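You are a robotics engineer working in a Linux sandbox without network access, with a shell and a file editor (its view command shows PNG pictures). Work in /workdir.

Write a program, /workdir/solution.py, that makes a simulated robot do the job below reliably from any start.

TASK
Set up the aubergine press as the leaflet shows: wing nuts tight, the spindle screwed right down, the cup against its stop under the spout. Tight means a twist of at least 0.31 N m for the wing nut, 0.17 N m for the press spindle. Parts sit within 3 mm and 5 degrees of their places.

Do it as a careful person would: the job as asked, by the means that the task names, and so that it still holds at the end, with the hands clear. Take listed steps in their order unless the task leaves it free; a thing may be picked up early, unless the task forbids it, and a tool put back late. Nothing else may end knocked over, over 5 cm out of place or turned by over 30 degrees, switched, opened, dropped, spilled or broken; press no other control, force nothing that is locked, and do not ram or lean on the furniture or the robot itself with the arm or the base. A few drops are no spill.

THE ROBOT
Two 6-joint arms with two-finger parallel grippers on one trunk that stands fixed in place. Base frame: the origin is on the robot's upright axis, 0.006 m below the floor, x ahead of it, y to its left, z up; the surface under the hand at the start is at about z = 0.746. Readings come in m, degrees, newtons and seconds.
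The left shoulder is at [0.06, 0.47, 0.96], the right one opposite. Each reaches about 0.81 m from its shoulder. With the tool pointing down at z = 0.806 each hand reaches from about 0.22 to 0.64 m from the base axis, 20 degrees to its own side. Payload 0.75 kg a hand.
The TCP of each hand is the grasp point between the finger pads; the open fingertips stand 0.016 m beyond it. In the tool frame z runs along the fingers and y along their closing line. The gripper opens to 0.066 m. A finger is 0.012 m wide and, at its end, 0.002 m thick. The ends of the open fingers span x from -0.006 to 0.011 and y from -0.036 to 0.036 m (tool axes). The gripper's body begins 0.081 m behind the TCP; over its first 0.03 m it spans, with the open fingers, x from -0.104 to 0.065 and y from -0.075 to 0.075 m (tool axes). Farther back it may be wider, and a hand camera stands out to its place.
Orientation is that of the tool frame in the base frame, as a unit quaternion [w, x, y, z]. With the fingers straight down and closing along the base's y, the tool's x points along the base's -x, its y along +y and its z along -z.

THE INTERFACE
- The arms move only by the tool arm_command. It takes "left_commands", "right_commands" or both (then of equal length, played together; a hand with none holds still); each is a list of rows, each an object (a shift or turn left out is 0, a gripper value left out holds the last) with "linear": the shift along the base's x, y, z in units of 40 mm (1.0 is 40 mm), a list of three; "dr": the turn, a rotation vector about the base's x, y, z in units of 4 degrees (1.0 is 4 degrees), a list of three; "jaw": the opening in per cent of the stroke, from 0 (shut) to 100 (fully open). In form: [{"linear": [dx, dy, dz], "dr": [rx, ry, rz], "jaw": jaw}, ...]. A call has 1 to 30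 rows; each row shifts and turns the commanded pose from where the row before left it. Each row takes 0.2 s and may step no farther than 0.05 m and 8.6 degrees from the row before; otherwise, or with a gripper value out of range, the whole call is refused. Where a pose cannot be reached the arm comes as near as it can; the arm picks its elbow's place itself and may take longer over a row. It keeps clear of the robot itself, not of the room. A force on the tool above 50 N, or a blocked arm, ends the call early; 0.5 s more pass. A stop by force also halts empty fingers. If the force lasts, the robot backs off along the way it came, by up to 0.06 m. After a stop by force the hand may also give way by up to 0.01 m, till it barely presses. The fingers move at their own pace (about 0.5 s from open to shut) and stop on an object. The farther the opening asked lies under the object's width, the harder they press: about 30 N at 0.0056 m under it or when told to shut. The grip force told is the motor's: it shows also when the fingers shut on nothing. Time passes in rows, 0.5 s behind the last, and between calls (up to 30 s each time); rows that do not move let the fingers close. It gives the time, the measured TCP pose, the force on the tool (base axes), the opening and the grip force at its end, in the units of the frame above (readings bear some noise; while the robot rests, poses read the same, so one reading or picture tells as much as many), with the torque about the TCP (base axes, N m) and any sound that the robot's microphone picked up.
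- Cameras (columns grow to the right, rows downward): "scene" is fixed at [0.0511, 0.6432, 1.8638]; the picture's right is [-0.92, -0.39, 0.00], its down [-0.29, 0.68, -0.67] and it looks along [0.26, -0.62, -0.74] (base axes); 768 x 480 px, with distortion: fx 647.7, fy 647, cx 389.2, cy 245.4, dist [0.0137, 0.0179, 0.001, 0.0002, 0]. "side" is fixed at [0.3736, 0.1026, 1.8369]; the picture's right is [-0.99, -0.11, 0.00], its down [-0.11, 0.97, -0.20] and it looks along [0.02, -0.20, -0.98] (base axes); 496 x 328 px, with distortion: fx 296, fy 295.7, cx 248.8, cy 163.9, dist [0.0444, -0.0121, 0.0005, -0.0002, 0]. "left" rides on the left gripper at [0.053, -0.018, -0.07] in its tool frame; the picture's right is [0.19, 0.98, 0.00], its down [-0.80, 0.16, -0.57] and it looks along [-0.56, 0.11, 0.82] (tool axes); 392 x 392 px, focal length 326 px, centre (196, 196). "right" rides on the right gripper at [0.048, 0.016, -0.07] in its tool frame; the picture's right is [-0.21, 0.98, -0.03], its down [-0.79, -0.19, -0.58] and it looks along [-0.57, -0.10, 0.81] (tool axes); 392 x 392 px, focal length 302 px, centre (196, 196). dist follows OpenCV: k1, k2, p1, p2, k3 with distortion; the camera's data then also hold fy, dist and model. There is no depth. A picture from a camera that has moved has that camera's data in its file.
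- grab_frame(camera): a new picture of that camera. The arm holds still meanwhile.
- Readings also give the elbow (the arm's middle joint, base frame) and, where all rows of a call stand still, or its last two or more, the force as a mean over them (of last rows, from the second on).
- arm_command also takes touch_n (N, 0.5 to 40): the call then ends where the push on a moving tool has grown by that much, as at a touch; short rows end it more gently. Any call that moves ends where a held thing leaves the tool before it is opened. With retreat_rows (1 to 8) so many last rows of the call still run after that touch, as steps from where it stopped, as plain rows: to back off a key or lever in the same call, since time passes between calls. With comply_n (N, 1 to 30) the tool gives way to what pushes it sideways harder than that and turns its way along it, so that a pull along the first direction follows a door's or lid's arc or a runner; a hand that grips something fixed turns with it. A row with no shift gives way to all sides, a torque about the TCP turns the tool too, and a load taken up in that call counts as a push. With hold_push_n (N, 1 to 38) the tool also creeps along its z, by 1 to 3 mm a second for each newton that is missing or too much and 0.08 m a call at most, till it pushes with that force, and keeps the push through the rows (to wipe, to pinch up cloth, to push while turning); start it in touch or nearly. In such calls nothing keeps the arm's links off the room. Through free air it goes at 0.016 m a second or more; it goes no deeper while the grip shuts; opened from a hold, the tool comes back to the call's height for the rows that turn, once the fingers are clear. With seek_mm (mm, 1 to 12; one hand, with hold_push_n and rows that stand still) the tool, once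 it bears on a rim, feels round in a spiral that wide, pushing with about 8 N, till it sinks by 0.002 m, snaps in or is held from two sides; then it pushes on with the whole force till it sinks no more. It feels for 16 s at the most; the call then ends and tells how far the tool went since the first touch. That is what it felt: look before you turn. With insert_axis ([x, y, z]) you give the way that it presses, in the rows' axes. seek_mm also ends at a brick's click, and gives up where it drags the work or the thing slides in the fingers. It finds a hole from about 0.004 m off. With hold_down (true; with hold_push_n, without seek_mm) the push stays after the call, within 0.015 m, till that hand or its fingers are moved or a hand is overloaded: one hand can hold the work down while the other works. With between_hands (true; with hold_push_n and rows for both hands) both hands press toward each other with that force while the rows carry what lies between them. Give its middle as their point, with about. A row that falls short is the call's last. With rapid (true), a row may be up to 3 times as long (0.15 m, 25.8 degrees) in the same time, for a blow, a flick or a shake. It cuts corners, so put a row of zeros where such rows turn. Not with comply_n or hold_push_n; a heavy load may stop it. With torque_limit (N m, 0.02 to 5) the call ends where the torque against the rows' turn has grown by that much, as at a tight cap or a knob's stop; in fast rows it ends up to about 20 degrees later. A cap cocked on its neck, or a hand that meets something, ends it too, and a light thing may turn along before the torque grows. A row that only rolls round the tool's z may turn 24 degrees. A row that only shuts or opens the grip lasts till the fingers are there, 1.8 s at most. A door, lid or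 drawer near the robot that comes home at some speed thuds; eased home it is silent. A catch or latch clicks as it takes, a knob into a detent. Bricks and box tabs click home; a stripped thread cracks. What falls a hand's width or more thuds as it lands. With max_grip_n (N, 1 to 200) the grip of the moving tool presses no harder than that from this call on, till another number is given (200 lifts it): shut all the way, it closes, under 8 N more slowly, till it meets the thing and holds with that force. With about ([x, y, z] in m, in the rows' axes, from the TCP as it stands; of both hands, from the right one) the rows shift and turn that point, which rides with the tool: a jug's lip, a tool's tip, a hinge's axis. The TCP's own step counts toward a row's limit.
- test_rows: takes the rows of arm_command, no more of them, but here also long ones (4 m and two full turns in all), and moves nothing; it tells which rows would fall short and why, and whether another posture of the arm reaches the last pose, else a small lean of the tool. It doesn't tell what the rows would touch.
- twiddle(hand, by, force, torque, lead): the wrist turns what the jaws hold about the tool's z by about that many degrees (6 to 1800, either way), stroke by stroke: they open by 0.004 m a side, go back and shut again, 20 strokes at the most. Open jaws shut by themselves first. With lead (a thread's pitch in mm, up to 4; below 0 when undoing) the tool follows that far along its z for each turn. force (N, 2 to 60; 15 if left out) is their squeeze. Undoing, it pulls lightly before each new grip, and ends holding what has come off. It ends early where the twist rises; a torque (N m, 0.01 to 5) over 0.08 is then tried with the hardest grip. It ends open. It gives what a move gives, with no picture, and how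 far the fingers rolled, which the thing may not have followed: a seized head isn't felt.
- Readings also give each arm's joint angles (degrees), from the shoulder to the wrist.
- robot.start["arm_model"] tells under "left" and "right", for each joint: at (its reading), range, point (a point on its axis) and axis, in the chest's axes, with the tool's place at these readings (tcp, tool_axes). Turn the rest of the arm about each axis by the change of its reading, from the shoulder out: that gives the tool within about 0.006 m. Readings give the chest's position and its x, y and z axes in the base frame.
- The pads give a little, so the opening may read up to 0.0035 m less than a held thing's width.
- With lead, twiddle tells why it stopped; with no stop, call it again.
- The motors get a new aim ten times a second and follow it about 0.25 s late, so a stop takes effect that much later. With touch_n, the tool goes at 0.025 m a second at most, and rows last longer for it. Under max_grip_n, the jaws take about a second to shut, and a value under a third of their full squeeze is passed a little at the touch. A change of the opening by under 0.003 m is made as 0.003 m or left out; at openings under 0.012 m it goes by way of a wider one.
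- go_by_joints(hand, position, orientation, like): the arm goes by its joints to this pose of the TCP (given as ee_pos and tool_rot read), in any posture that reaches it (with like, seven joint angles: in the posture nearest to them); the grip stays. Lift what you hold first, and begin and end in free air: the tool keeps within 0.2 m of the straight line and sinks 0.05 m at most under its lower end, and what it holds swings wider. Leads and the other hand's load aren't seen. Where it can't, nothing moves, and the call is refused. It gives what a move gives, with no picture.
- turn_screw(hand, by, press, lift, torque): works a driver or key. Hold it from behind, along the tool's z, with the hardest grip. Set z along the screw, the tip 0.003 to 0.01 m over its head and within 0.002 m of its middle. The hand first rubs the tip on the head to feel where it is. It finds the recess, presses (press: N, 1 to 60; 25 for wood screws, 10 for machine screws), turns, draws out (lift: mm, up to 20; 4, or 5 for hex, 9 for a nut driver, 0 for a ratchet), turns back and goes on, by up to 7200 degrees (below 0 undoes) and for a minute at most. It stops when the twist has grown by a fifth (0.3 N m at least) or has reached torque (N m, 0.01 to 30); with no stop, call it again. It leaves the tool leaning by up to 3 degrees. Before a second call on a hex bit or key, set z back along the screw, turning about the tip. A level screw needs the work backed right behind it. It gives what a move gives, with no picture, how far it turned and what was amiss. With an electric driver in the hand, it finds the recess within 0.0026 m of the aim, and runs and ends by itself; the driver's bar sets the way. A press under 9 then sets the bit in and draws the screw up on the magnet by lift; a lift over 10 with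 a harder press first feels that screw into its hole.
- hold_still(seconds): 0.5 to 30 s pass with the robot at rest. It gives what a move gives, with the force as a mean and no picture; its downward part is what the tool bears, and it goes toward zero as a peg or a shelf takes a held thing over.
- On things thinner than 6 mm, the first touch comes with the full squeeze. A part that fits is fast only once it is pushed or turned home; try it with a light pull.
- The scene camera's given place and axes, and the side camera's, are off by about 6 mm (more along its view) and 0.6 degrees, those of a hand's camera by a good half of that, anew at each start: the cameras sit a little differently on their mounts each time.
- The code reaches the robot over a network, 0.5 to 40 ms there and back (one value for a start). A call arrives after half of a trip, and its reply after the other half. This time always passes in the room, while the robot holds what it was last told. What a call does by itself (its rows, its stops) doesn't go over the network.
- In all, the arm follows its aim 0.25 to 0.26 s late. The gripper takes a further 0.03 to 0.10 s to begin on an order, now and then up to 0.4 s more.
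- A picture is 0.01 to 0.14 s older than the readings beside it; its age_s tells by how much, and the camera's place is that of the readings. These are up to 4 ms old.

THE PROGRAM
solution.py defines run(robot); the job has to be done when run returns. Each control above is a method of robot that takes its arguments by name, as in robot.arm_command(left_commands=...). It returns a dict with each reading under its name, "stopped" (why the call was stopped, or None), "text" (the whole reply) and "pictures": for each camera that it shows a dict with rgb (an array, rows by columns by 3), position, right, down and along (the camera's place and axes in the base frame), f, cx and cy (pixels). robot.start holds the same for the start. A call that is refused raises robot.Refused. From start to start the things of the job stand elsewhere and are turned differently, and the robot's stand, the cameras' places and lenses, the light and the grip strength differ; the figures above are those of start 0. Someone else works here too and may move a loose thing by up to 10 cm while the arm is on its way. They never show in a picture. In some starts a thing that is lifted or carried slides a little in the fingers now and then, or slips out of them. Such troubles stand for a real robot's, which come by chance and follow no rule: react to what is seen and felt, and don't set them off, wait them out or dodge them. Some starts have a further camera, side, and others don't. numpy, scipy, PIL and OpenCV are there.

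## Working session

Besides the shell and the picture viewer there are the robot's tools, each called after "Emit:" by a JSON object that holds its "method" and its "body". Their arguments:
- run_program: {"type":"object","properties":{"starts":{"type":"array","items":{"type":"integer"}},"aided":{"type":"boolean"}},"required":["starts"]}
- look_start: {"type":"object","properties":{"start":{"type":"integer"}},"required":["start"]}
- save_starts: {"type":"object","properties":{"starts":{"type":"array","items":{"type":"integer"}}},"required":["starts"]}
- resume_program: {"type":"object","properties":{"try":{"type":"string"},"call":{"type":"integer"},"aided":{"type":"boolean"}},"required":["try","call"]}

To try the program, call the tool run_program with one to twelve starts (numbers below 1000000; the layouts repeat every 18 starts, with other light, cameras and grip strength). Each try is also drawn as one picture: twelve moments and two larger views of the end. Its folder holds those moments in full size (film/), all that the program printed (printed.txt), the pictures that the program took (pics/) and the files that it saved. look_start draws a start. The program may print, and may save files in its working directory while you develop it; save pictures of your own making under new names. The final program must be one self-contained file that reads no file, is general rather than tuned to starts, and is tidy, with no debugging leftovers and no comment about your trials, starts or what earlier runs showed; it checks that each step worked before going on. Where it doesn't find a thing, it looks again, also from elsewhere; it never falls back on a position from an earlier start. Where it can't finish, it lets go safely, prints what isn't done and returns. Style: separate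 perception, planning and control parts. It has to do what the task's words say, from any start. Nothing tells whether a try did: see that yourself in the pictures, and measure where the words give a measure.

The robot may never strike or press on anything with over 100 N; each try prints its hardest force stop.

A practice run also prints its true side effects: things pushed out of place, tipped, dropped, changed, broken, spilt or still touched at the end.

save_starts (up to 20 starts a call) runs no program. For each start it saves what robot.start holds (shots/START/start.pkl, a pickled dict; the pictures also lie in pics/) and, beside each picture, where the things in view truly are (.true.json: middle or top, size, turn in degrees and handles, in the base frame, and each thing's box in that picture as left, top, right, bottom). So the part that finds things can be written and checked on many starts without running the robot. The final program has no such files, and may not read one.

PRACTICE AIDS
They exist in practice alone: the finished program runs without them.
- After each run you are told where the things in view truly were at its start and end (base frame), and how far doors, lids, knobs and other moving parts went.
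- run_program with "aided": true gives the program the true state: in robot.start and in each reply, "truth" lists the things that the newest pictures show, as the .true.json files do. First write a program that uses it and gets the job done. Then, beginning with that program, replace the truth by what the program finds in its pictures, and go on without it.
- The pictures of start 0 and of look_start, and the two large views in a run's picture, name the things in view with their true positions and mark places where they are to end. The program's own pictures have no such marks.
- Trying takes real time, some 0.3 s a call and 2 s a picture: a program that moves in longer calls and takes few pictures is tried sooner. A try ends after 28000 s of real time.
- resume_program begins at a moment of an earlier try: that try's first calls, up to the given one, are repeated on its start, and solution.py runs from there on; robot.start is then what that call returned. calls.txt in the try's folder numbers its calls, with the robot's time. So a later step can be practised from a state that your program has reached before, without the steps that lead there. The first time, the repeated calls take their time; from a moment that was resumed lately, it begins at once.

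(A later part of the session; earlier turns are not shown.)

```bash
cd /workdir && cat src/c_calib.py src/d_vision.py
```

```text
# ======================================================================================
# Perception: cameras, and calibration of arms and cameras from the pictures
# ======================================================================================

def given_camera(picture):
    u, _, vt = np.linalg.svd(np.array([picture["right"], picture["down"], picture["along"]], float).T)
    return Pose(picture["position"], u @ vt)


class View:
    """One picture as an ideal pinhole camera takes it, with the arms' state at that time."""

    def __init__(self, name, picture, joints, openings):
        self.name, self.joints, self.openings = name, joints, openings
        self.rgb = np.ascontiguousarray(picture["rgb"], np.uint8)
        self.size = np.array(self.rgb.shape[1::-1])
        self.given_f = self.f = float(picture["f"])
        self.centre = np.array([picture["cx"], picture["cy"]], float) - 0.5
        self.pose = given_camera(picture)
        self.cache = {}
        if picture.get("dist") is not None:
            ideal = np.array([[self.f, 0, self.centre[0]], [0, self.f, self.centre[1]], [0, 0, 1]])
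            real = ideal.copy()
            real[1, 1] = picture.get("fy", self.f)
            maps = cv2.initUndistortRectifyMap(real, np.array(picture["dist"], float), None, ideal,
                                               tuple(map(int, self.size)), cv2.CV_32FC1)
            self.rgb = cv2.remap(self.rgb, *maps, cv2.INTER_CUBIC, borderMode=cv2.BORDER_REPLICATE)

    def project(self, points):
        c = self.pose.local(points)
        pixels = self.centre + self.f * c[..., :2] / np.maximum(c[..., 2:], 1e-3)
        return np.where(c[..., 2:] > 0.01, pixels, -1e4)

    def rays(self, pixels):
        flat = (pixels - self.centre) / self.f
        return unit(np.concatenate([flat, np.ones_like(flat[..., :1])], -1) @ self.pose.r.T)

    def contains(self, pixels, margin=3):
        return np.all((pixels >= margin) & (pixels <= self.size - 1 - margin), axis=-1)

    def derivative(self, points):
        """Pixel motion for each metre that the points move, n x 2 x 3."""
        c = self.pose.local(points)
        z = np.maximum(c[:, 2], 0.02)
        d = np.zeros((len(c), 2, 3))
        d[:, 0, 0] = d[:, 1, 1] = 1 / z
        d[:, :, 2] = -c[:, :2] / z[:, None] ** 2
        return self.f * d @ self.pose.r.T


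class Rig:
    """Where arms and cameras truly are, given their readings.

    Errors of a camera: shift, turn, focal length. A hand adds its base's shift and tilt and
    its six joint offsets.
    """

    FIXED_SPREAD = np.array([6 * MM, 6 * MM, 12 * MM] + [0.6 * DEG] * 3 + [0.004])
    HAND_SPREAD = np.array([5 * MM] * 3 + [0.3 * DEG] * 3 + [0.004] + [6 * MM, 6 * MM, 3 * MM] + [0.4 * DEG] * 2
                           + [a * DEG for a in (1.5, 0.6, 0.6, 5, 3, 3)])

    def __init__(self, start):
        self.mounts, self.errors = {}, {}
        self.table = None
        for name, picture in start["pictures"].items():
            self.add_camera(name, picture, start)

    def add_camera(self, name, picture, reply):
        given = given_camera(picture)
        self.mounts[name] = read_pose(reply, name).inverse() @ given if name in SIDE else given
        self.errors[name] = np.zeros(len(self.spread(name)))

    def spread(self, name):
        return self.HAND_SPREAD if name in SIDE else self.FIXED_SPREAD

    def base(self, hand):
        e = self.errors[hand]
        return Pose().turned([e[10], e[11], 0.0], shoulder(hand)).shifted(e[7:10])

    def tool(self, hand, q):
        return self.base(hand) @ forward(hand, q + self.errors[hand][12:])

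    def limbs(self, hand, q):
        """Shoulder, elbow and wrist, and the tool's pose."""
        elbow, wrist, tool = skeleton(hand, q + self.errors[hand][12:])
        base = self.base(hand)
        return base @ np.array([shoulder(hand), elbow, wrist]), base @ tool

    def bodies(self, hand, q, opening):
        """The arm as things: two fingers, the gripper and two links."""
        hinges, tool = self.limbs(hand, q)
        things = [Thing("finger", tool @ Pose([0, s * opening / 2, 0]), solids=FINGERS[s]) for s in FINGERS]
        things.append(Thing("gripper", tool))
        across = unit(np.cross(UP, hinges[2] - hinges[0]))
        for start, way in zip(hinges, unit(np.diff(hinges, axis=0))):
            things.append(Thing("link", Pose(start, np.column_stack([np.cross(across, way), across, way]))))
        return things

    def joints(self, hand, tool):
        return inverse(hand, self.base(hand).inverse() @ tool) - self.errors[hand][12:]

    def mount(self, name):
        e = self.errors[name]
        return self.mounts[name] @ Pose(e[:3], rot(e[3:6]))

    def camera(self, name, joints):
        return self.tool(name, joints[name]) @ self.mount(name) if name in SIDE else self.mount(name)

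    def view(self, name, picture, joints, openings):
        if name in SIDE:
            joints = {**joints, name: inverse(name, given_camera(picture) @ self.mounts[name].inverse())}
        return self.place(View(name, picture, joints, openings))

    def place(self, view):
        view.pose = self.camera(view.name, view.joints)
        view.f = view.given_f * (1 + self.errors[view.name][6])
        return view

    def sensitivity(self, view):
        """How the camera's place, turn and focal length follow its errors, 7 x n."""
        errors, step = self.errors[view.name], 1e-5
        columns = np.zeros((7, len(errors)))
        for i in range(len(errors)):
            errors[i] += step
            moved = self.camera(view.name, view.joints)
            errors[i] -= step
            spin = moved.r @ view.pose.r.T
            columns[:6, i] = np.array([*(moved.p - view.pose.p), spin[2, 1], spin[0, 2], spin[1, 0]]) / step
        columns[6, 6] = 1.0
        return columns


def features(view):
    if "features" not in view.cache:
        grey = cv2.cvtColor(view.rgb, cv2.COLOR_RGB2GRAY)
        bright = max(np.percentile(grey, 90), 20)
        lit = cv2.morphologyEx((grey > 0.3 * bright).astype(np.uint8), cv2.MORPH_CLOSE, np.ones((15, 15)))
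        sift = cv2.SIFT_create(1500 if view.name in SIDE else 4000, 3, 0.004 * bright / 170, 12, 1.6, True)
        keys, codes = sift.detectAndCompute(grey, cv2.erode(lit, np.ones((11, 11))))
        if codes is None:
            codes = np.ones((0, 128), np.float32)
        view.cache["features"] = (np.array([k.pt for k in keys]).reshape(-1, 2),
                                  np.sqrt(codes / np.maximum(codes.sum(1, keepdims=True), 1)))
    return view.cache["features"]


def match_pair(a, b, slack):
    """Pairs of features of two views whose rays meet within the slack angle."""
    (pa, ca), (pb, cb) = features(a), features(b)
    none = np.zeros((0, 2), int)
    if min(len(pa), len(pb)) < 20 or a.pose.r[:, 2] @ b.pose.r[:, 2] < 0.2:
        return none
    baseline = b.pose.p - a.pose.p
    planes = unit(np.cross(baseline, a.rays(pa))).astype(np.float32)
    apart = np.abs(planes @ b.rays(pb).T.astype(np.float32))
    limit = slack * (1 + 0.1 / max(norm(baseline), 0.01))
    likeness = (ca @ cb.T) * (apart < max(limit, 0.03))
    rows, best, back = np.arange(len(pa)), likeness.argmax(1), likeness.argmax(0)
    first = likeness[rows, best]
    likeness[rows, best] = 0
    sure = (1 - first < 0.6 * (1 - likeness.max(1))) & (back[best] == rows) & (apart[rows, best] < limit)
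    rows = rows[sure & (first > 0.88)]
    if len(rows) < 10:
        return none
    if slack > 1 * DEG:
        _, agree = cv2.findEssentialMat((pa[rows] - a.centre) / a.f, (pb[best[rows]] - b.centre) / b.f,
                                        np.eye(3), cv2.USAC_FAST, 0.99, 1.2 / 330)
        if agree is None or agree.sum() < 10:
            return none
        rows = rows[agree[:, 0] > 0]
    return np.column_stack([rows, best[rows]])


class Bundle:
    """Adjusts the rig's errors, and the points that several pictures share, until all agree."""

    def __init__(self, rig, views, slack):
        self.rig, self.views = rig, views
        first = np.cumsum([0] + [len(features(v)[0]) for v in views])
        links = np.vstack([match_pair(views[i], views[j], slack) + first[[i, j]]
                           for i, j in itertools.combinations(range(len(views)), 2)])
        if len(links) < 100:
            raise Trouble("the pictures have too little in common to calibrate the arms")
        graph = sparse.coo_matrix((np.ones(len(links)), links.T), shape=(first[-1], first[-1]))
        track = connected_components(graph, directed=False)[1]
        shared = np.bincount(track)[track] >= 2
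        self.seen_in = np.repeat(np.arange(len(views)), np.diff(first))[shared]
        self.pixels = np.vstack([features(v)[0] for v in views])[shared]
        self.track = np.unique(track[shared], return_inverse=True)[1]
        self.points = self.triangulate()
        self.on_table = np.zeros(len(self.points), bool)
        self.misses = None

    def total(self, values):
        sums = np.zeros((self.track.max() + 1,) + values.shape[1:])
        np.add.at(sums, self.track, values)
        return sums

    def triangulate(self):
        rays = np.vstack([v.rays(self.pixels[self.seen_in == i]) for i, v in enumerate(self.views)])
        eyes = np.array([v.pose.p for v in self.views])[self.seen_in]
        across = np.eye(3) - rays[:, :, None] * rays[:, None]
        pull = 2e-4
        aims = np.einsum("nij,nj->ni", across, eyes) + pull * (eyes + 0.6 * rays)
        return np.linalg.solve(self.total(across + pull * np.eye(3)), self.total(aims)[..., None])[..., 0]

    def find_table(self):
        """Marks the points on the table's top; they tell which way is up."""
        p = self.points
        near = (p[:, 0] > 0.22) & (p[:, 0] < 0.9) & (abs(p[:, 1]) < 0.6) & (abs(p[:, 2] - 0.745) < 0.05)
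        near &= self.total(1.0 * (self.misses < 1.0)) >= 2
        if near.sum() < 20:
            raise Trouble("the table was not found")
        basis = np.column_stack([p[:, :2], np.ones(len(p))])
        plane = least_squares(lambda a: basis[near] @ a - p[near, 2], [0.0, 0.0, np.median(p[near, 2])],
                              loss="cauchy", f_scale=1.5 * MM).x
        self.on_table = near & (abs(basis @ plane - p[:, 2]) < 2 * MM)
        self.rig.table = float(np.median(p[self.on_table, 2]))

    def step(self, scale):
        """One robust Gauss-Newton step; misses beyond the scale (pixels) count less and less."""
        rig, names = self.rig, sorted({v.name for v in self.views})
        first = dict(zip(names, np.cumsum([0] + [len(rig.errors[n]) for n in names])))
        count = sum(len(rig.errors[n]) for n in names) + 1
        miss = np.zeros((len(self.track), 2))
        by_point, by_error = np.zeros(miss.shape + (3,)), np.zeros(miss.shape + (count,))
        for i, view in enumerate(self.views):
            mine = self.seen_in == i
            points = self.points[self.track[mine]]
            pixels, d = view.project(points), view.derivative(points)
            by_camera = np.concatenate([-d, d @ skew(points - view.pose.p), (pixels - view.centre)[..., None]], 2)
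            columns = rig.sensitivity(view)
            by_error[mine, :, first[view.name]:first[view.name] + columns.shape[1]] = by_camera @ columns
            miss[mine], by_point[mine] = pixels - self.pixels[mine], d
        self.misses = norm(miss)
        weight = ((self.misses < 300) / np.hypot(scale, self.misses))[:, None]
        miss, by_point, by_error = miss * weight, by_point * weight[..., None], by_error * weight[..., None]
        flat = by_error.reshape(-1, count)
        stiffness = np.concatenate([rig.spread(n) ** -2.0 for n in names] + [[1.0]])
        h_errors = flat.T @ flat + np.diag(stiffness)
        g_errors = flat.T @ miss.ravel() + stiffness * np.concatenate([rig.errors[n] for n in names] + [[0.0]])
        transposed = by_point.transpose(0, 2, 1)
        h_points = self.total(transposed @ by_point) + np.eye(3)
        h_mixed = self.total(transposed @ by_error)
        g_points = self.total((transposed @ miss[..., None])[..., 0])
        if self.on_table.any():
            height = self.points[:, 2] - rig.table
            pull = self.on_table / ((1.5 * MM) ** 2 + height ** 2)
            h_points[:, 2, 2] += pull
            h_mixed[:, 2, -1] -= pull
            h_errors[-1, -1] += pull.sum()
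            g_points[:, 2] += pull * height
            g_errors[-1] -= pull @ height
        loose = np.linalg.inv(h_points)
        carried = (loose @ h_mixed).reshape(-1, count)
        change = -np.linalg.solve(h_errors - h_mixed.reshape(-1, count).T @ carried,
                                  g_errors - carried.T @ g_points.ravel())
        self.points -= np.clip((loose @ (g_points + h_mixed @ change)[..., None])[..., 0], -0.15, 0.15)
        for name in names:
            rig.errors[name] += change[first[name]:first[name] + len(rig.errors[name])]
        if self.on_table.any():
            rig.table += change[-1]
        for view in self.views:
            rig.place(view)


def calibrate(rig, views):
    """Calibrates the rig; gives the number of features that agree for each camera."""
    for slack, scales in ((9 * DEG, np.geomspace(25, 0.7, 18)), (0.5 * DEG, np.geomspace(2, 0.5, 4))):
        bundle = Bundle(rig, views, slack)
        for scale in scales:
            bundle.step(scale)
        bundle.find_table()
        for _ in range(4):
            bundle.step(0.5)
    agreeing = np.array([v.name for v in views])[bundle.seen_in[bundle.misses < 1.0]]
    return {name: int((agreeing == name).sum()) for name in rig.errors}


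# ======================================================================================
# Perception: finding things and fitting their shapes to the edges in the pictures
# ======================================================================================

EDGE_BINS = 8
KEY_HEIGHTS = {"press": (PLATE_TOP, 86), "basket": (81,), "plunger": (13, 45.7), "tube": (158,), "crossbar": (15,),
               "nut": (11, 22), "spindle": (94.8,), "cup": (41,), "block": (32.5,), "leaflet": (0, 268)}
SYMMETRY = {"press": 360, "leaflet": 360, "crossbar": 180, "block": 180, "nut": 180, "spindle": 60}


def levelled(view):
    """The picture at a standard brightness."""
    image = view.rgb.astype(np.float32)
    return cv2.GaussianBlur(image * np.float32(170 / max(np.percentile(image[::4, ::4].max(-1), 85), 30)), (0, 0), 0.6)


def slopes(image):
    return cv2.Scharr(image, -1, 1, 0, scale=1 / 32), cv2.Scharr(image, -1, 0, 1, scale=1 / 32)


def edge_field(image):
    """For each pixel the edge's strength (0 to 1) times the cosine and sine of twice its normal's angle."""
    gx, gy = slopes(image)
    xx, yy, xy = (cv2.transform(a * b, np.ones((1, 3))) for a, b in ((gx, gx), (gy, gy), (gx, gy)))
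    size = np.sqrt(xx + yy) + 1e-3
    return cv2.merge([xx - yy, 2 * xy]) / (size * (size + 12))[..., None]


def edge_pyramid(view):
    """Edge strength by direction, pooled ever more coarsely."""
    if "pyramid" not in view.cache:
        angles = 2 * math.pi * np.arange(EDGE_BINS) / EDGE_BINS
        maps = edge_field(levelled(view)) @ np.array([np.cos(angles), np.sin(angles)], np.float32)
        maps, view.cache["pyramid"] = np.clip(255 * maps, 0, 255).astype(np.uint8), []
        for _ in range(4):
            view.cache["pyramid"].append(cv2.GaussianBlur(maps, (0, 0), 0.6))
            maps = np.ascontiguousarray(cv2.dilate(maps, np.ones((3, 3)))[::2, ::2])
    return view.cache["pyramid"]


def edge_peaks(view, pixels, normals, reach):
    """Offsets and strengths of the edges that lie along each normal."""
    offsets = np.arange(-reach, reach + 0.01, 0.5)
    places = (pixels[:, None] + offsets[:, None] * normals[:, None]).astype(np.float32)
    if "slopes" not in view.cache:
        view.cache["slopes"] = slopes(levelled(view))
    gx, gy = (cv2.remap(g, places, None, cv2.INTER_CUBIC) for g in view.cache["slopes"])
    nx, ny = normals[:, None, :1], normals[:, None, 1:]
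    g = np.maximum(norm(gx * nx + gy * ny) - norm(gy * nx - gx * ny), 0)
    before, here, after = g[:, :-2], g[:, 1:-1], g[:, 2:]
    fine = np.clip(0.5 * (before - after) / np.minimum(before - 2 * here + after, -1e-6), -0.5, 0.5)
    return offsets[1:-1] + 0.5 * fine, ((here >= before) & (here > after)) * here ** 2 / (here ** 2 + 25)


def arm_screens(rig, view):
    """The parts of the robot that may hide something in this view."""
    return [body for hand in SIDE for body in rig.bodies(hand, view.joints[hand], view.openings[hand])
            if hand != view.name or body.kind == "finger"]


def unscreened(rig, view):
    """A mask of the pixels that do not show the robot."""
    if "unscreened" not in view.cache:
        grid = np.stack(np.meshgrid(*(np.arange(1.5, n, 4) for n in view.size)), -1)
        rays = view.rays(grid.reshape(-1, 2))
        hidden = np.any([b.hides(view.pose.p, view.pose.p + 3 * rays) for b in arm_screens(rig, view)], axis=0)
        hidden = cv2.resize(hidden.reshape(grid.shape[:2]).astype(np.float32), tuple(map(int, view.size)))
        view.cache["unscreened"] = cv2.erode((hidden < 0.1).astype(np.uint8), np.ones((7, 7)),
                                             borderType=cv2.BORDER_CONSTANT, borderValue=0)
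    return view.cache["unscreened"]


def leeway(shift_mm, turn_deg, scale=0.0):
    return np.array([*np.multiply(shift_mm, MM), *np.radians(turn_deg), scale]) + 1e-7


class EdgeFit:
    """Fits a thing's pose, and perhaps its scale, to the edges in some views.

    The spread tells how far the guess may be off. A thing in a hand is given and fitted in that
    hand's tool frame, and turns about the grasp point.
    """

    def __init__(self, rig, guess, views, spread, others=(), hand=None):
        self.rig, self.guess, self.views, self.spread, self.others = rig, guess, views, spread, others
        self.frames = [rig.tool(hand, v.joints[hand]) if hand else Pose() for v in views]
        self.pivot = np.zeros(3) if hand else guess.pose.p
        self.change, self.covariance = np.zeros(7), np.diag(spread ** 2)
        self.quality, self.weakest, self.count = 0.0, 0.0, 0
        self.search()
        for width in (1.3, 0.9, 0.7):
            self.refine(width)

    @property
    def thing(self):
        pose = self.guess.pose.turned(self.change[3:6], self.pivot).shifted(self.change[:3])
        return self.guess.at(pose, self.guess.scale * (1 + self.change[6]))

    def samples(self):
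        """For each view that shows the thing: pixels, normals, and how the pixels follow the seven values."""
        thing = self.thing
        for view, frame in zip(self.views, self.frames):
            points, tangents = thing.at(frame @ thing.pose).outline(view.pose.p)
            pixels = view.project(points)
            seen = view.contains(pixels)
            seen[seen] = unscreened(self.rig, view)[tuple(pixels[seen].round().astype(int).T[::-1])] > 0
            for other in self.others:
                seen[seen] = ~other.hides(view.pose.p, points[seen])
            if seen.sum() >= 8:
                d, p = view.derivative(points[seen]), frame.local(points[seen])
                normals = unit((d @ tangents[seen, :, None])[..., 0])[:, ::-1] * [1, -1]
                motion = np.concatenate([np.tile(np.eye(3), (len(p), 1, 1)), -skew(p - self.pivot - self.change[:3]),
                                         (p - thing.pose.p)[..., None]], 2)
                yield view, pixels[seen], normals, d @ frame.r @ motion

    def search(self):
        """Tries many poses and breeds the best, from coarse to fine."""
        random = np.random.default_rng(0)
        samples = [(view, *(a[::1 + len(pixels) // 120] for a in (pixels, normals, motion)))
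                   for view, pixels, normals, motion in self.samples()]
        best = np.zeros((1, 7))
        for width in np.geomspace(1.2, 0.06, 7):
            tries = best[random.integers(len(best), size=500)] + width * random.standard_normal((500, 7))
            tries = np.vstack([best, tries])
            score, count = 0.0, 10
            for view, pixels, normals, motion in samples:
                motion = motion * self.spread
                coarse = int(np.clip(math.log2(0.6 * width * norm(motion).mean() + 1e-9), 0, 3))
                maps = edge_pyramid(view)[coarse]
                at = ((pixels[..., None] + motion @ tries.T) / 2 ** coarse + 0.5).astype(int)
                bins = np.round(np.arctan2(normals[:, 1], normals[:, 0]) * EDGE_BINS / math.pi).astype(int) % EDGE_BINS
                score += maps[at[:, 1].clip(0, maps.shape[0] - 1), at[:, 0].clip(0, maps.shape[1] - 1),
                              bins[:, None]].sum(0) / 255
                count += len(pixels)
            best = tries[np.argsort(0.002 * (tries ** 2).sum(1) - score / count)[:25]]
        self.change = best[0] * self.spread

    def refine(self, width):
        """Draws the outline to the edges within the width (pixels); each view may be a little off as a whole."""
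        terms = [(*edge_peaks(view, pixels, normals, 4), normals, (normals[:, None] @ motion)[:, 0], np.zeros(2))
                 for view, pixels, normals, motion in self.samples()]
        step = np.zeros(7)
        for _ in range(5):
            h, g, hits = np.diag(self.spread ** -2.0), -self.change / self.spread ** 2, []
            shifts = []
            for offsets, strengths, normals, motion, shift in terms:
                pull = strengths * np.exp(-0.5 * ((offsets - (motion @ step + normals @ shift)[:, None]) / width) ** 2)
                pull /= pull.sum(1, keepdims=True) + 0.25
                hits.append(pull.sum())
                rows = np.hstack([motion, normals])
                a, b = (rows.T * pull.sum(1)) @ rows, rows.T @ (pull * offsets).sum(1)
                gain = np.linalg.solve(a[7:, 7:] + np.eye(2) / 0.3 ** 2, np.column_stack([a[7:, :7], b[7:]]))
                h, g = h + a[:7, :7] - a[:7, 7:] @ gain[:, :7], g + b[:7] - a[:7, 7:] @ gain[:, 7]
                shifts.append(gain)
            self.covariance = np.linalg.inv(h)
            step = self.covariance @ g
            for term, gain in zip(terms, shifts):
                term[4][:] = gain[:, 7] - gain[:, :7] @ step
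        self.change = self.change + step
        counts = np.array([len(term[0]) for term in terms])
        self.count = counts.sum()
        self.quality = sum(hits) / (0.8 * self.count + 10)
        self.weakest = ((np.array(hits) + 5) / (0.8 * counts + 5)).min(initial=self.quality)


class TableMap:
    """The edges of several views laid over each other at given heights, to tell where a thing may be."""

    CELL, CORNER, CELLS = 1.5 * MM, np.array([0.17, -0.68]), (580, 860)

    def __init__(self, rig, views):
        self.rig, self.views, self.fields = rig, views, {}

    def field(self, z):
        """The mean edge field, and the mean yellowness, in a level plane."""
        key = round(z / (2 * MM))
        if key not in self.fields:
            total, count = np.zeros(self.CELLS[::-1] + (3,), np.float32), np.zeros(self.CELLS[::-1], np.float32)
            for view in self.views:
                lens = np.array([[view.f, 0, view.centre[0]], [0, view.f, view.centre[1]], [0, 0, 1]])
                plane = np.column_stack([[self.CELL, 0, 0], [0, self.CELL, 0], [*self.CORNER, z] - view.pose.p])
                warp, flags = lens @ view.pose.r.T @ plane, cv2.INTER_LINEAR | cv2.WARP_INVERSE_MAP
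                seen = cv2.warpPerspective(unscreened(self.rig, view), warp, self.CELLS, flags=flags)
                seen *= np.add.outer(*(warp[2, i] * np.arange(self.CELLS[i]) for i in (1, 0))) > -warp[2, 2]
                x, y, w, h = cv2.boundingRect(seen)
                if min(w, h) > 8:
                    image = cv2.warpPerspective(levelled(view), warp @ [[1, 0, x], [0, 1, y], [0, 0, 1]], (w, h),
                                                flags=flags)
                    layers = np.dstack([edge_field(image), np.log((image[..., 1] + 10) / (image[..., 2] + 10))])
                    total[y:y + h, x:x + w] += layers * seen[y:y + h, x:x + w, None]
                    count += seen
            self.fields[key] = cv2.GaussianBlur(total / (count[..., None] + 1), (0, 0), 0.8)
        return self.fields[key]

    def match(self, thing, yaw):
        """How well the thing's level edges agree with the map at each place."""
        points, tangents = thing.at(Pose(r=rot_z(yaw))).outline(50 * UP)
        half = int(norm(level(points)).max() / self.CELL) + 2
        score, count = 0.0, 0
        for height in np.array(KEY_HEIGHTS[thing.kind]) * thing.scale * MM:
            chosen = (abs(points[:, 2] - height) < 5 * MM) & (abs(tangents[:, 2]) < 0.9)
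            twice = 2 * np.arctan2(tangents[chosen, 1], tangents[chosen, 0])
            kernel = np.zeros((2 * half + 1, 2 * half + 1, 2), np.float32)
            cells = (points[chosen, :2] / self.CELL).round().astype(int) + half
            np.add.at(kernel, (cells[:, 1], cells[:, 0]), -np.column_stack([np.cos(twice), np.sin(twice)]))
            field = self.field(thing.pose.p[2] + height)
            score += sum(cv2.filter2D(field[..., i], -1, kernel[..., i], borderType=cv2.BORDER_CONSTANT)
                         for i in (0, 1))
            count += chosen.sum()
        return score / count

    def brass(self, z):
        """How much yellower each place is than its surroundings."""
        yellow = cv2.GaussianBlur(self.field(z)[..., 2], (0, 0), 3)
        return cv2.morphologyEx(yellow, cv2.MORPH_TOPHAT, np.ones((25, 25)))

    def candidates(self, thing, yaws):
        """Poses of an upright thing whose height and scale are known, the likeliest first."""
        best, best_yaw = np.full(self.CELLS[::-1], -1.0), np.zeros(self.CELLS[::-1])
        for yaw in yaws:
            score = self.match(thing, yaw)
            best_yaw[score > best] = yaw
            best = np.maximum(best, score)
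        if thing.kind == "nut":
            best = best + self.brass(thing.pose.p[2] + 11 * MM * thing.scale)
        rows, columns = np.nonzero((best == ndimage.maximum_filter(best, 15)) & (best > 0.02))
        for i in np.argsort(-best[rows, columns]):
            place = self.CORNER + self.CELL * np.array([columns[i], rows[i]])
            yield thing.at(Pose([*place, thing.pose.p[2]], rot_z(best_yaw[rows[i], columns[i]])))
```

```bash
cd /workdir && cat src/e_scene.py src/f_plan.py
```

```text
# ======================================================================================
# Perception: what stands where
# ======================================================================================

PARTS = {"block": "block", "basket": "basket", "plunger": "plunger", "crossbar": "crossbar", "cup": "cup",
         "first tube": "tube", "second tube": "tube", "spindle": "spindle", "first nut": "nut", "second nut": "nut"}
FOOT_HEIGHT = {"tube": 32.5, "spindle": 5.0}
GOOD_FIT = {"press": 0.55, "leaflet": 0.4, "block": 0.58, "crossbar": 0.66, "basket": 0.55, "plunger": 0.55, "cup": 0.55,
            "tube": 0.5, "spindle": 0.45, "nut": 0.5}


def yaws_to_try(kind):
    period = SYMMETRY.get(kind)
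    if period == 360:
        return np.radians(np.arange(-45, 46, 3))
    return np.radians(np.arange(0, period, 15 if kind in ("nut", "spindle") else 3)) if period else [0.0]


def upright_leeway(kind, shift_mm, scale=0.0):
    turn = 0 if kind not in SYMMETRY else 8 if kind in ("nut", "spindle") else 2
    return leeway((shift_mm, shift_mm, 0.6), (0.7 * (kind == "tube"),) * 2 + (turn,), scale)


class Scene:
    """The things that stand somewhere, by name, and those in the hands, in their tool frames."""

    def __init__(self, rig):
        self.rig, self.things, self.held = rig, {}, {}

    def others(self, name):
        return [thing for other, thing in self.things.items() if other != name]

    def fit(self, name, guess, views, spread):
        """The fitted thing, or None if the views don't bear it out."""
        fit = EdgeFit(self.rig, guess, views, spread, self.others(name))
        return fit if fit.quality > GOOD_FIT[guess.kind] else None

    def vacant(self, name, guess):
        """Whether no other thing takes up that place."""
        return all(np.mean(other.distance(guess.surface()) < 4 * MM) < 0.45 for other in self.others(name))

    def search(self, name, guesses, table_map, allowed=lambda thing: True, scale_spread=0.0):
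        """Looks all over the table for a thing that stands as high, and is as large, as one of the guesses."""
        fits = []
        for guess in guesses:
            candidates = table_map.candidates(guess, yaws_to_try(guess.kind))
            for candidate in itertools.islice((c for c in candidates if allowed(c) and self.vacant(name, c)), 3):
                fits.append(self.fit(name, candidate, table_map.views, upright_leeway(guess.kind, 4, scale_spread)))
        best = max(filter(None, fits), key=lambda fit: fit.quality * fit.count ** 0.1, default=None)
        if best:
            self.things[name] = best.thing
        return best

    def search_all(self, views):
        """Looks for all that is not yet known; gives the names of the parts that are still missing."""
        table_map, floor = TableMap(self.rig, views), Pose(self.rig.table * UP)
        if "press" not in self.things:
            self.search("press", [Thing("press", floor, s) for s in (0.92, 1.0)], table_map, scale_spread=0.03)
        if "press" not in self.things:
            return ["press"]
        press = self.things["press"]
        if "leaflet" not in self.things:
            self.search("leaflet", [Thing("leaflet", floor, s) for s in (0.96, 1.0, 1.04)], table_map,
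                        lambda thing: press.pose.local(thing.pose.p)[0] > 0.15, 0.02)
        for name, kind in PARTS.items():
            if name not in self.things:
                foot = floor.shifted(FOOT_HEIGHT.get(kind, 0.0) * press.scale * MM * UP)
                self.search(name, [Thing(kind, foot, press.scale)], table_map)
        return [name for name in PARTS if name not in self.things]


# ======================================================================================
# Planning
# ======================================================================================

Grip = namedtuple("Grip", "points pad opening width force leans lift")
Grip.__doc__ = """How a kind of thing is taken (mm, N, degrees): its points that may lie between the pads, how far behind
the fingertips, the opening before and in the grip, the squeeze, the tool's leans, and the straight lift.
Points and leans are listed best first."""
GRIPS = {
    "basket": Grip(((0, 47.4, 72), (0, -47.4, 72)), 9, 24, 2, 200, (10, 20, 30, 38, 45), 35),
    "plunger": Grip(((0, 0, 37),), 7, 50, 30, 200, (25, 35, 42, 48, 54, 12, 0), 30),
    "tube": Grip(((0, 0, 140),), 12, 42, 20, 200, (50, 60, 40, 70, 30, 78, 20), 45),
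    "crossbar": Grip(((0, 0, 9), (-14, 0, 9), (-28, 0, 9)), 4, 54, 34, 200, (20, 30, 38, 44, 49, 10), 35),
    "nut": Grip(((0, 0, 8),), 3, 36, 18, 200, (15, 22, 28, 34, 40, 46, 5), 30),
    "spindle": Grip(((0, 0, 87),), 10, 66, 48, 200, (15, 25, 32, 39, 46, 53, 60, 5), 50),
    "cup": Grip(((0, 0, 31),), 9, 66, 55, 15, (30, 38, 45, 20, 52, 10), 30),
}
PAD_MIDDLE, FINGERTIP = 3.0, 16.0
HOVER = 14 * MM
RELAY_COST = 1.5

Place = namedtuple("Place", "poses entry sweep", defaults=(0.0,))
Place.__doc__ = """One end of a carry: poses that will do, the offset of the way in, a turn to leave room for."""
Leg = namedtuple("Leg", "cost hand start grip goal")
Leg.__doc__ = """One carry: the thing's pose at each end, and the tool's pose in the thing's frame."""


def finger_probes():
    """Points on the skin of a finger whose pad is at y = 0."""
    zs, sections = (-80, -55, -35, 16), np.array([(-24, 31, 6, 26), (-24, 31, 5.5, 26), (-19, 25, 3.5, 22), (-3, 9, 0, 2)])
    points = []
    for z in (*range(-80, -24, 8), *range(-24, 17, 5)):
        x0, x1, y0, y1 = (np.interp(z, zs, values) for values in sections.T)
        points += [(x, y, z) for x in np.linspace(x0, x1, 2 + int((x1 - x0) / 9)) for y in (y0, y1)]
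        points += [(x, (y0 + y1) / 2, z) for x in (x0, x1)]
    return np.array(points) * MM


FINGER_PROBES = finger_probes()
BODY_BALLS = np.array([(1, y, -92, 24) for y in range(-60, 61, 15)] + [(-2, 0, z, 36) for z in (-125, -150, -175)]
                      + [(-84, 0, -118, 36), (-52, 0, -122, 28)]) * MM


def strain(q, give=0.0):
    """How near a posture is to full stretch, a straight wrist or a joint's end; infinite if too near."""
    slack = np.array([(q[2] - 30 * DEG) / 25, (165 * DEG - q[2]) / 15, (q[4] - 15 * DEG) / 20,
                      *(np.minimum(q - JOINT_LOW, JOINT_HIGH - q) - 8 * DEG) / 15]) / DEG
    return math.inf if slack.min() < -give else float(((1 - np.minimum(slack, 1)) ** 2).sum())


def spun(pose, step_deg):
    """The pose turned about its own axis in steps all the way round."""
    return [pose @ Pose(r=rot_z(a * DEG)) for a in range(0, 360, step_deg)]


def approach(grasp):
    """The tool's poses on the way to a grasp: where it takes a last look, above the grasp, and the grasp."""
    above = grasp.shifted(0.028 * UP)
    return [above.shifted(-0.04 * grasp.r[:, 2]), above, grasp]


def alike(thing):
    """The poses in which the thing would look just as it does."""
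    return spun(thing.pose, SYMMETRY.get(thing.kind, 10))


def grip_pose(point_mm, pad_mm, lean):
    axes = tool_axes(0.0, lean)
    return Pose((point_mm - axes @ [PAD_MIDDLE, 0, FINGERTIP - pad_mm]) * MM, axes)


def grips(thing):
    """The ways to take a thing: cost, hand, and the tool's pose in the thing's frame."""
    spec = GRIPS[thing.kind]
    return [(0.08 * rank + 0.02 * abs(point[0]), hand, grip_pose(np.multiply(point, thing.scale), spec.pad, lean * DEG))
            for hand in SIDE for rank, lean in enumerate(spec.leans) for point in spec.points]


def best_leg(thing, takes, puts):
    """The cheapest carry, given each grip's best (cost, pose) at its two ends."""
    legs = [Leg(cost + take[0] + 1.5 * put[0], hand, take[1], grip, put[1])
            for (cost, hand, grip), take, put in zip(grips(thing), takes, puts) if take and put]
    return min(legs, key=lambda leg: leg.cost, default=Leg(math.inf, *[None] * 4))


def cheapest(options, extra_cost):
    """The option (cost, ...) that is cheapest once a dear extra cost is added, or None."""
    best = None
    for option in sorted((o for o in options if o[0] < math.inf), key=lambda o: o[0]):
        if best and option[0] >= best[0]:
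            break
        cost = option[0] + extra_cost(*option[1:])
        if cost < (best[0] if best else math.inf):
            best = (cost, *option[1:])
    return best


def crowding(clearance, least, ample):
    return math.inf if clearance < least else 2 * max(0.0, (ample - clearance) / (ample - least)) ** 2


class Planner:
    """Chooses grips, viewpoints and free routes. It moves nothing."""

    def __init__(self, rig, scene):
        self.rig, self.scene = rig, scene
        self.arms = {}

    def note_arms(self, joints, openings):
        self.arms = {hand: (joints[hand], openings[hand]) for hand in SIDE}

    def obstacles(self, hand=None, without=None):
        """The things about, and with a hand named, the other arm and its load."""
        things = self.scene.others(without) + [Thing("trunk", Pose())]
        if hand:
            (q, opening), load = self.arms[OTHER[hand]], self.scene.held.get(OTHER[hand])
            things += self.rig.bodies(OTHER[hand], q, opening)
            things += [load.at(self.rig.tool(OTHER[hand], q) @ load.pose)] if load else []
        return things

    def balls(self, hand, qs, opening, load):
        """Middles (posture x ball x 3) and radii of balls that cover the arm and its load."""
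        finger, camera = FINGER_PROBES + [0, opening / 2, 0], self.rig.mount(hand) @ [0, 0, -13 * MM]
        points = np.vstack([finger, finger * [1, -1, 1]] + ([load.surface()] if load else []))
        balls = np.vstack([np.pad(points, ((0, 0), (0, 1))), BODY_BALLS, [*camera, 14 * MM],
                           [32 * MM, camera[1], -84 * MM, 10 * MM]])
        middles = []
        for q in qs:
            hinges, tool = self.rig.limbs(hand, q)
            middles.append(np.vstack([tool @ balls[:, :3], np.linspace(hinges[1], hinges[2], 8)]))
        return np.array(middles), np.concatenate([balls[:, 3], np.full(8, 40 * MM)])

    def clearance(self, hand, qs, opening, obstacles, load=None, finger_bonus=0.0):
        """For each posture the least distance to the obstacles and the table, up to 5 cm."""
        middles, radii = self.balls(hand, qs, opening, load)
        radii = np.broadcast_to(np.where(radii, radii, -finger_bonus), middles.shape[:2])
        gaps = np.minimum(middles[..., 2] - np.minimum(radii, 9 * radii) - self.rig.table, 0.05)
        for thing in obstacles:
            near = thing.bounds_distance(middles) - radii < gaps.min(1, keepdims=True)
            if near.any():
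                gaps[near] = np.minimum(gaps[near], thing.distance(middles[near]) - radii[near])
        return gaps.min(1)

    def blend(self, hand, a, b):
        """Postures from a to b; a load tilts no more than it must. None if the arm can't follow them."""
        shares = np.linspace(0, 1, 3 + int(np.abs((b - a) * [1, 1, 0.7, 0.4, 0.4, 0.4]).max() / (1.2 * DEG)))
        qs = a + np.outer(shares, b - a)
        if hand in self.scene.held:
            ups = [self.rig.tool(hand, q).r[2] for q in (a, b)]
            for i, share in enumerate(shares):
                hinges, tool = self.rig.limbs(hand, qs[i])
                righting = np.cross(tool.r @ unit(ups[0] + share * (ups[1] - ups[0])), UP)
                qs[i] = self.rig.joints(hand, tool.turned(righting, hinges[2]))
            if np.abs(np.diff(qs, axis=0)).max() > 15 * DEG or max(strain(q, 0.25) for q in qs) == math.inf:
                return None
        return qs

    def retreats(self, hand, q):
        """The posture itself, and some with the tool higher and nearer to the shoulder."""
        tool = self.rig.tool(hand, q)
        inward = unit(level(shoulder(hand) - tool.p))
        qs = [self.rig.joints(hand, tool.shifted(up * UP + back * inward))
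              for up in (0.0, 0.04, 0.1, 0.18, 0.28) for back in (0.0, 0.05, 0.12, 0.22) if up or back]
        return [q] + [v for v in qs if strain(v) < math.inf]

    def route(self, hand, goal):
        """Finely spaced postures that lead the arm, with what it holds, to the goal posture."""
        (start, opening), load = self.arms[hand], self.scene.held.get(hand)
        obstacles, known = self.obstacles(hand), {}
        ends = np.array([self.rig.tool(hand, q).p for q in (start, goal)])
        end_gaps = self.clearance(hand, [start, goal], opening, obstacles, load)

        def stretch(a, b, margin):
            key = a.tobytes() + b.tobytes()
            if key not in known:
                qs, least = self.blend(hand, a, b), -1.0
                if qs is not None:
                    places = np.array([self.rig.tool(hand, q).p for q in qs])
                    gaps = self.clearance(hand, qs, opening, obstacles, load)
                    excused = (end_gaps - 2 * MM + 0.12 * norm(places[:, None] - ends)).min(1)
                    least = gaps[gaps < excused].min(initial=1.0)
                known[key] = qs, least
            return known[key][0] if known[key][1] > margin else None

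        ways = [[start, a, b, goal] for a in self.retreats(hand, start) for b in self.retreats(hand, goal)]
        ways.sort(key=lambda way: np.abs(np.diff(way, axis=0)[:, :3]).max(1).sum())
        for margin in (0.035, 0.02, 0.008):
            for way in ways:
                if all(stretch(way[i], way[i + 1], margin) is not None for i in (0, 2, 1)):
                    return np.vstack([stretch(a, b, margin) for a, b in zip(way, way[1:])])
        raise Trouble(f"the {hand} arm has no free route")

    def lookout(self, hand, points, distance, eyes=(), screens=()):
        """A posture from which the hand's camera sees the points well, and not as the eyes before did."""
        middle, obstacles, options = points.mean(0), self.obstacles(hand) + list(screens), []
        for turn, lean, far in itertools.product(range(-90, 91, 15), range(-25, 56, 16), (1, 1.3, 1.7, 2.2)):
            axes = tool_axes(bearing(middle - shoulder(hand)) + turn * DEG, lean * DEG)
            camera = Pose(r=axes) @ self.rig.mount(hand)
            ray = camera.r @ unit([0, -0.17, 1])
            q = self.rig.joints(hand, Pose(middle - far * distance * ray - camera.p, axes))
            sameness = sum(4 * max(0.0, 1 - norm(np.cross(ray, unit(middle - eye))) / 0.75) for eye in eyes)
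            cost = strain(q) + 1.5 * far + sameness + 0.3 * np.abs(q - self.arms[hand][0]).max()
            options.append((cost, q, middle - far * distance * ray))

        def hindrance(q, eye):
            cost = crowding(self.clearance(hand, [q], JAW_STROKE, obstacles)[0], 0.028, 0.045)
            if cost < math.inf:
                lifted = points + 3 * MM * unit(eye - points)
                cost += 6 * np.any([thing.hides(eye, lifted) for thing in obstacles], axis=0).mean()
            return cost

        best = cheapest(options, hindrance)
        if best is None:
            raise Trouble(f"the {hand} camera can't be brought into view")
        return best[1]

    def best_end(self, hand, name, grip, place):
        """The cheapest (cost, pose) among the poses at one end of a carry with this grip, or None."""
        options = []
        for pose in place.poses:
            tool = pose @ grip
            if tool.r[2, 2] < 0 and strain(self.rig.joints(hand, tool)) < math.inf:
                tools = [tool.shifted(t * place.entry) for t in (1, 0.6, 0.3)] + approach(tool)
                tools += [tool.turned(t * place.sweep * UP, pose.p) for t in (0.5, 1) if place.sweep]
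                qs = np.array([self.rig.joints(hand, t) for t in tools])
                cost = max(map(strain, qs)) + 0.05 * np.ptp(qs, axis=0).max() ** 4 + 0.05 * qs[0, 5] ** 2
                options.append((cost, pose, qs))
        obstacles, opening = self.obstacles(without=name), GRIPS[PARTS[name]].opening * MM
        return cheapest(options, lambda pose, qs: crowding(
            self.clearance(hand, qs, opening, obstacles, finger_bonus=3 * MM).min(), 3 * MM, 13 * MM))

    def ends(self, name, place):
        return [self.best_end(hand, name, grip, place) for _, hand, grip in grips(self.scene.things[name])]

    def spare_places(self, name, thing):
        """Free places on the table where both hands reach, the roomiest first."""
        obstacles, places = self.obstacles(without=name), []
        spots = np.array(list(itertools.product(np.arange(0.25, 0.46, 0.02), np.arange(-0.14, 0.15, 0.02),
                                                [self.rig.table])))
        for yaw in range(0, 180, 20) if SYMMETRY.get(thing.kind) == 180 else [0]:
            points = spots[:, None] + thing.at(Pose(r=rot_z(yaw * DEG))).surface()[::3]
            room = np.min([obstacle.distance(points).min(1) for obstacle in obstacles], axis=0)
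            for side in (-0.05, 0.05):
                best = np.argmax(np.minimum(room, 0.07) - 0.25 * norm(spots[:, :2] - [0.3, side]))
                if room[best] > 0.02:
                    places.append((room[best], Place(alike(thing.at(Pose(spots[best], rot_z(yaw * DEG)))), HOVER * UP)))
        return [place for _, place in sorted(places, key=lambda item: -item[0])]

    def carry(self, name, place):
        """The next carry toward the place, and the spare place where it ends if the thing has to change hands."""
        thing = self.scene.things[name]
        takes, puts = self.ends(name, Place(alike(thing), GRIPS[thing.kind].lift * MM * UP)), self.ends(name, place)
        direct = best_leg(thing, takes, puts)
        options = [(direct.cost, direct, None)]
        if direct.cost > RELAY_COST and thing.kind != "spindle":
            for spare in self.spare_places(name, thing):
                between = self.ends(name, spare)
                first = best_leg(thing, takes, between)
                options.append((first.cost + best_leg(thing, between, puts).cost + RELAY_COST, first, spare))
        cost, leg, spare = min(options, key=lambda option: option[0])
        if cost == math.inf:
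            raise Trouble(f"no hand can carry the {name} from where it lies")
        return leg, spare
```

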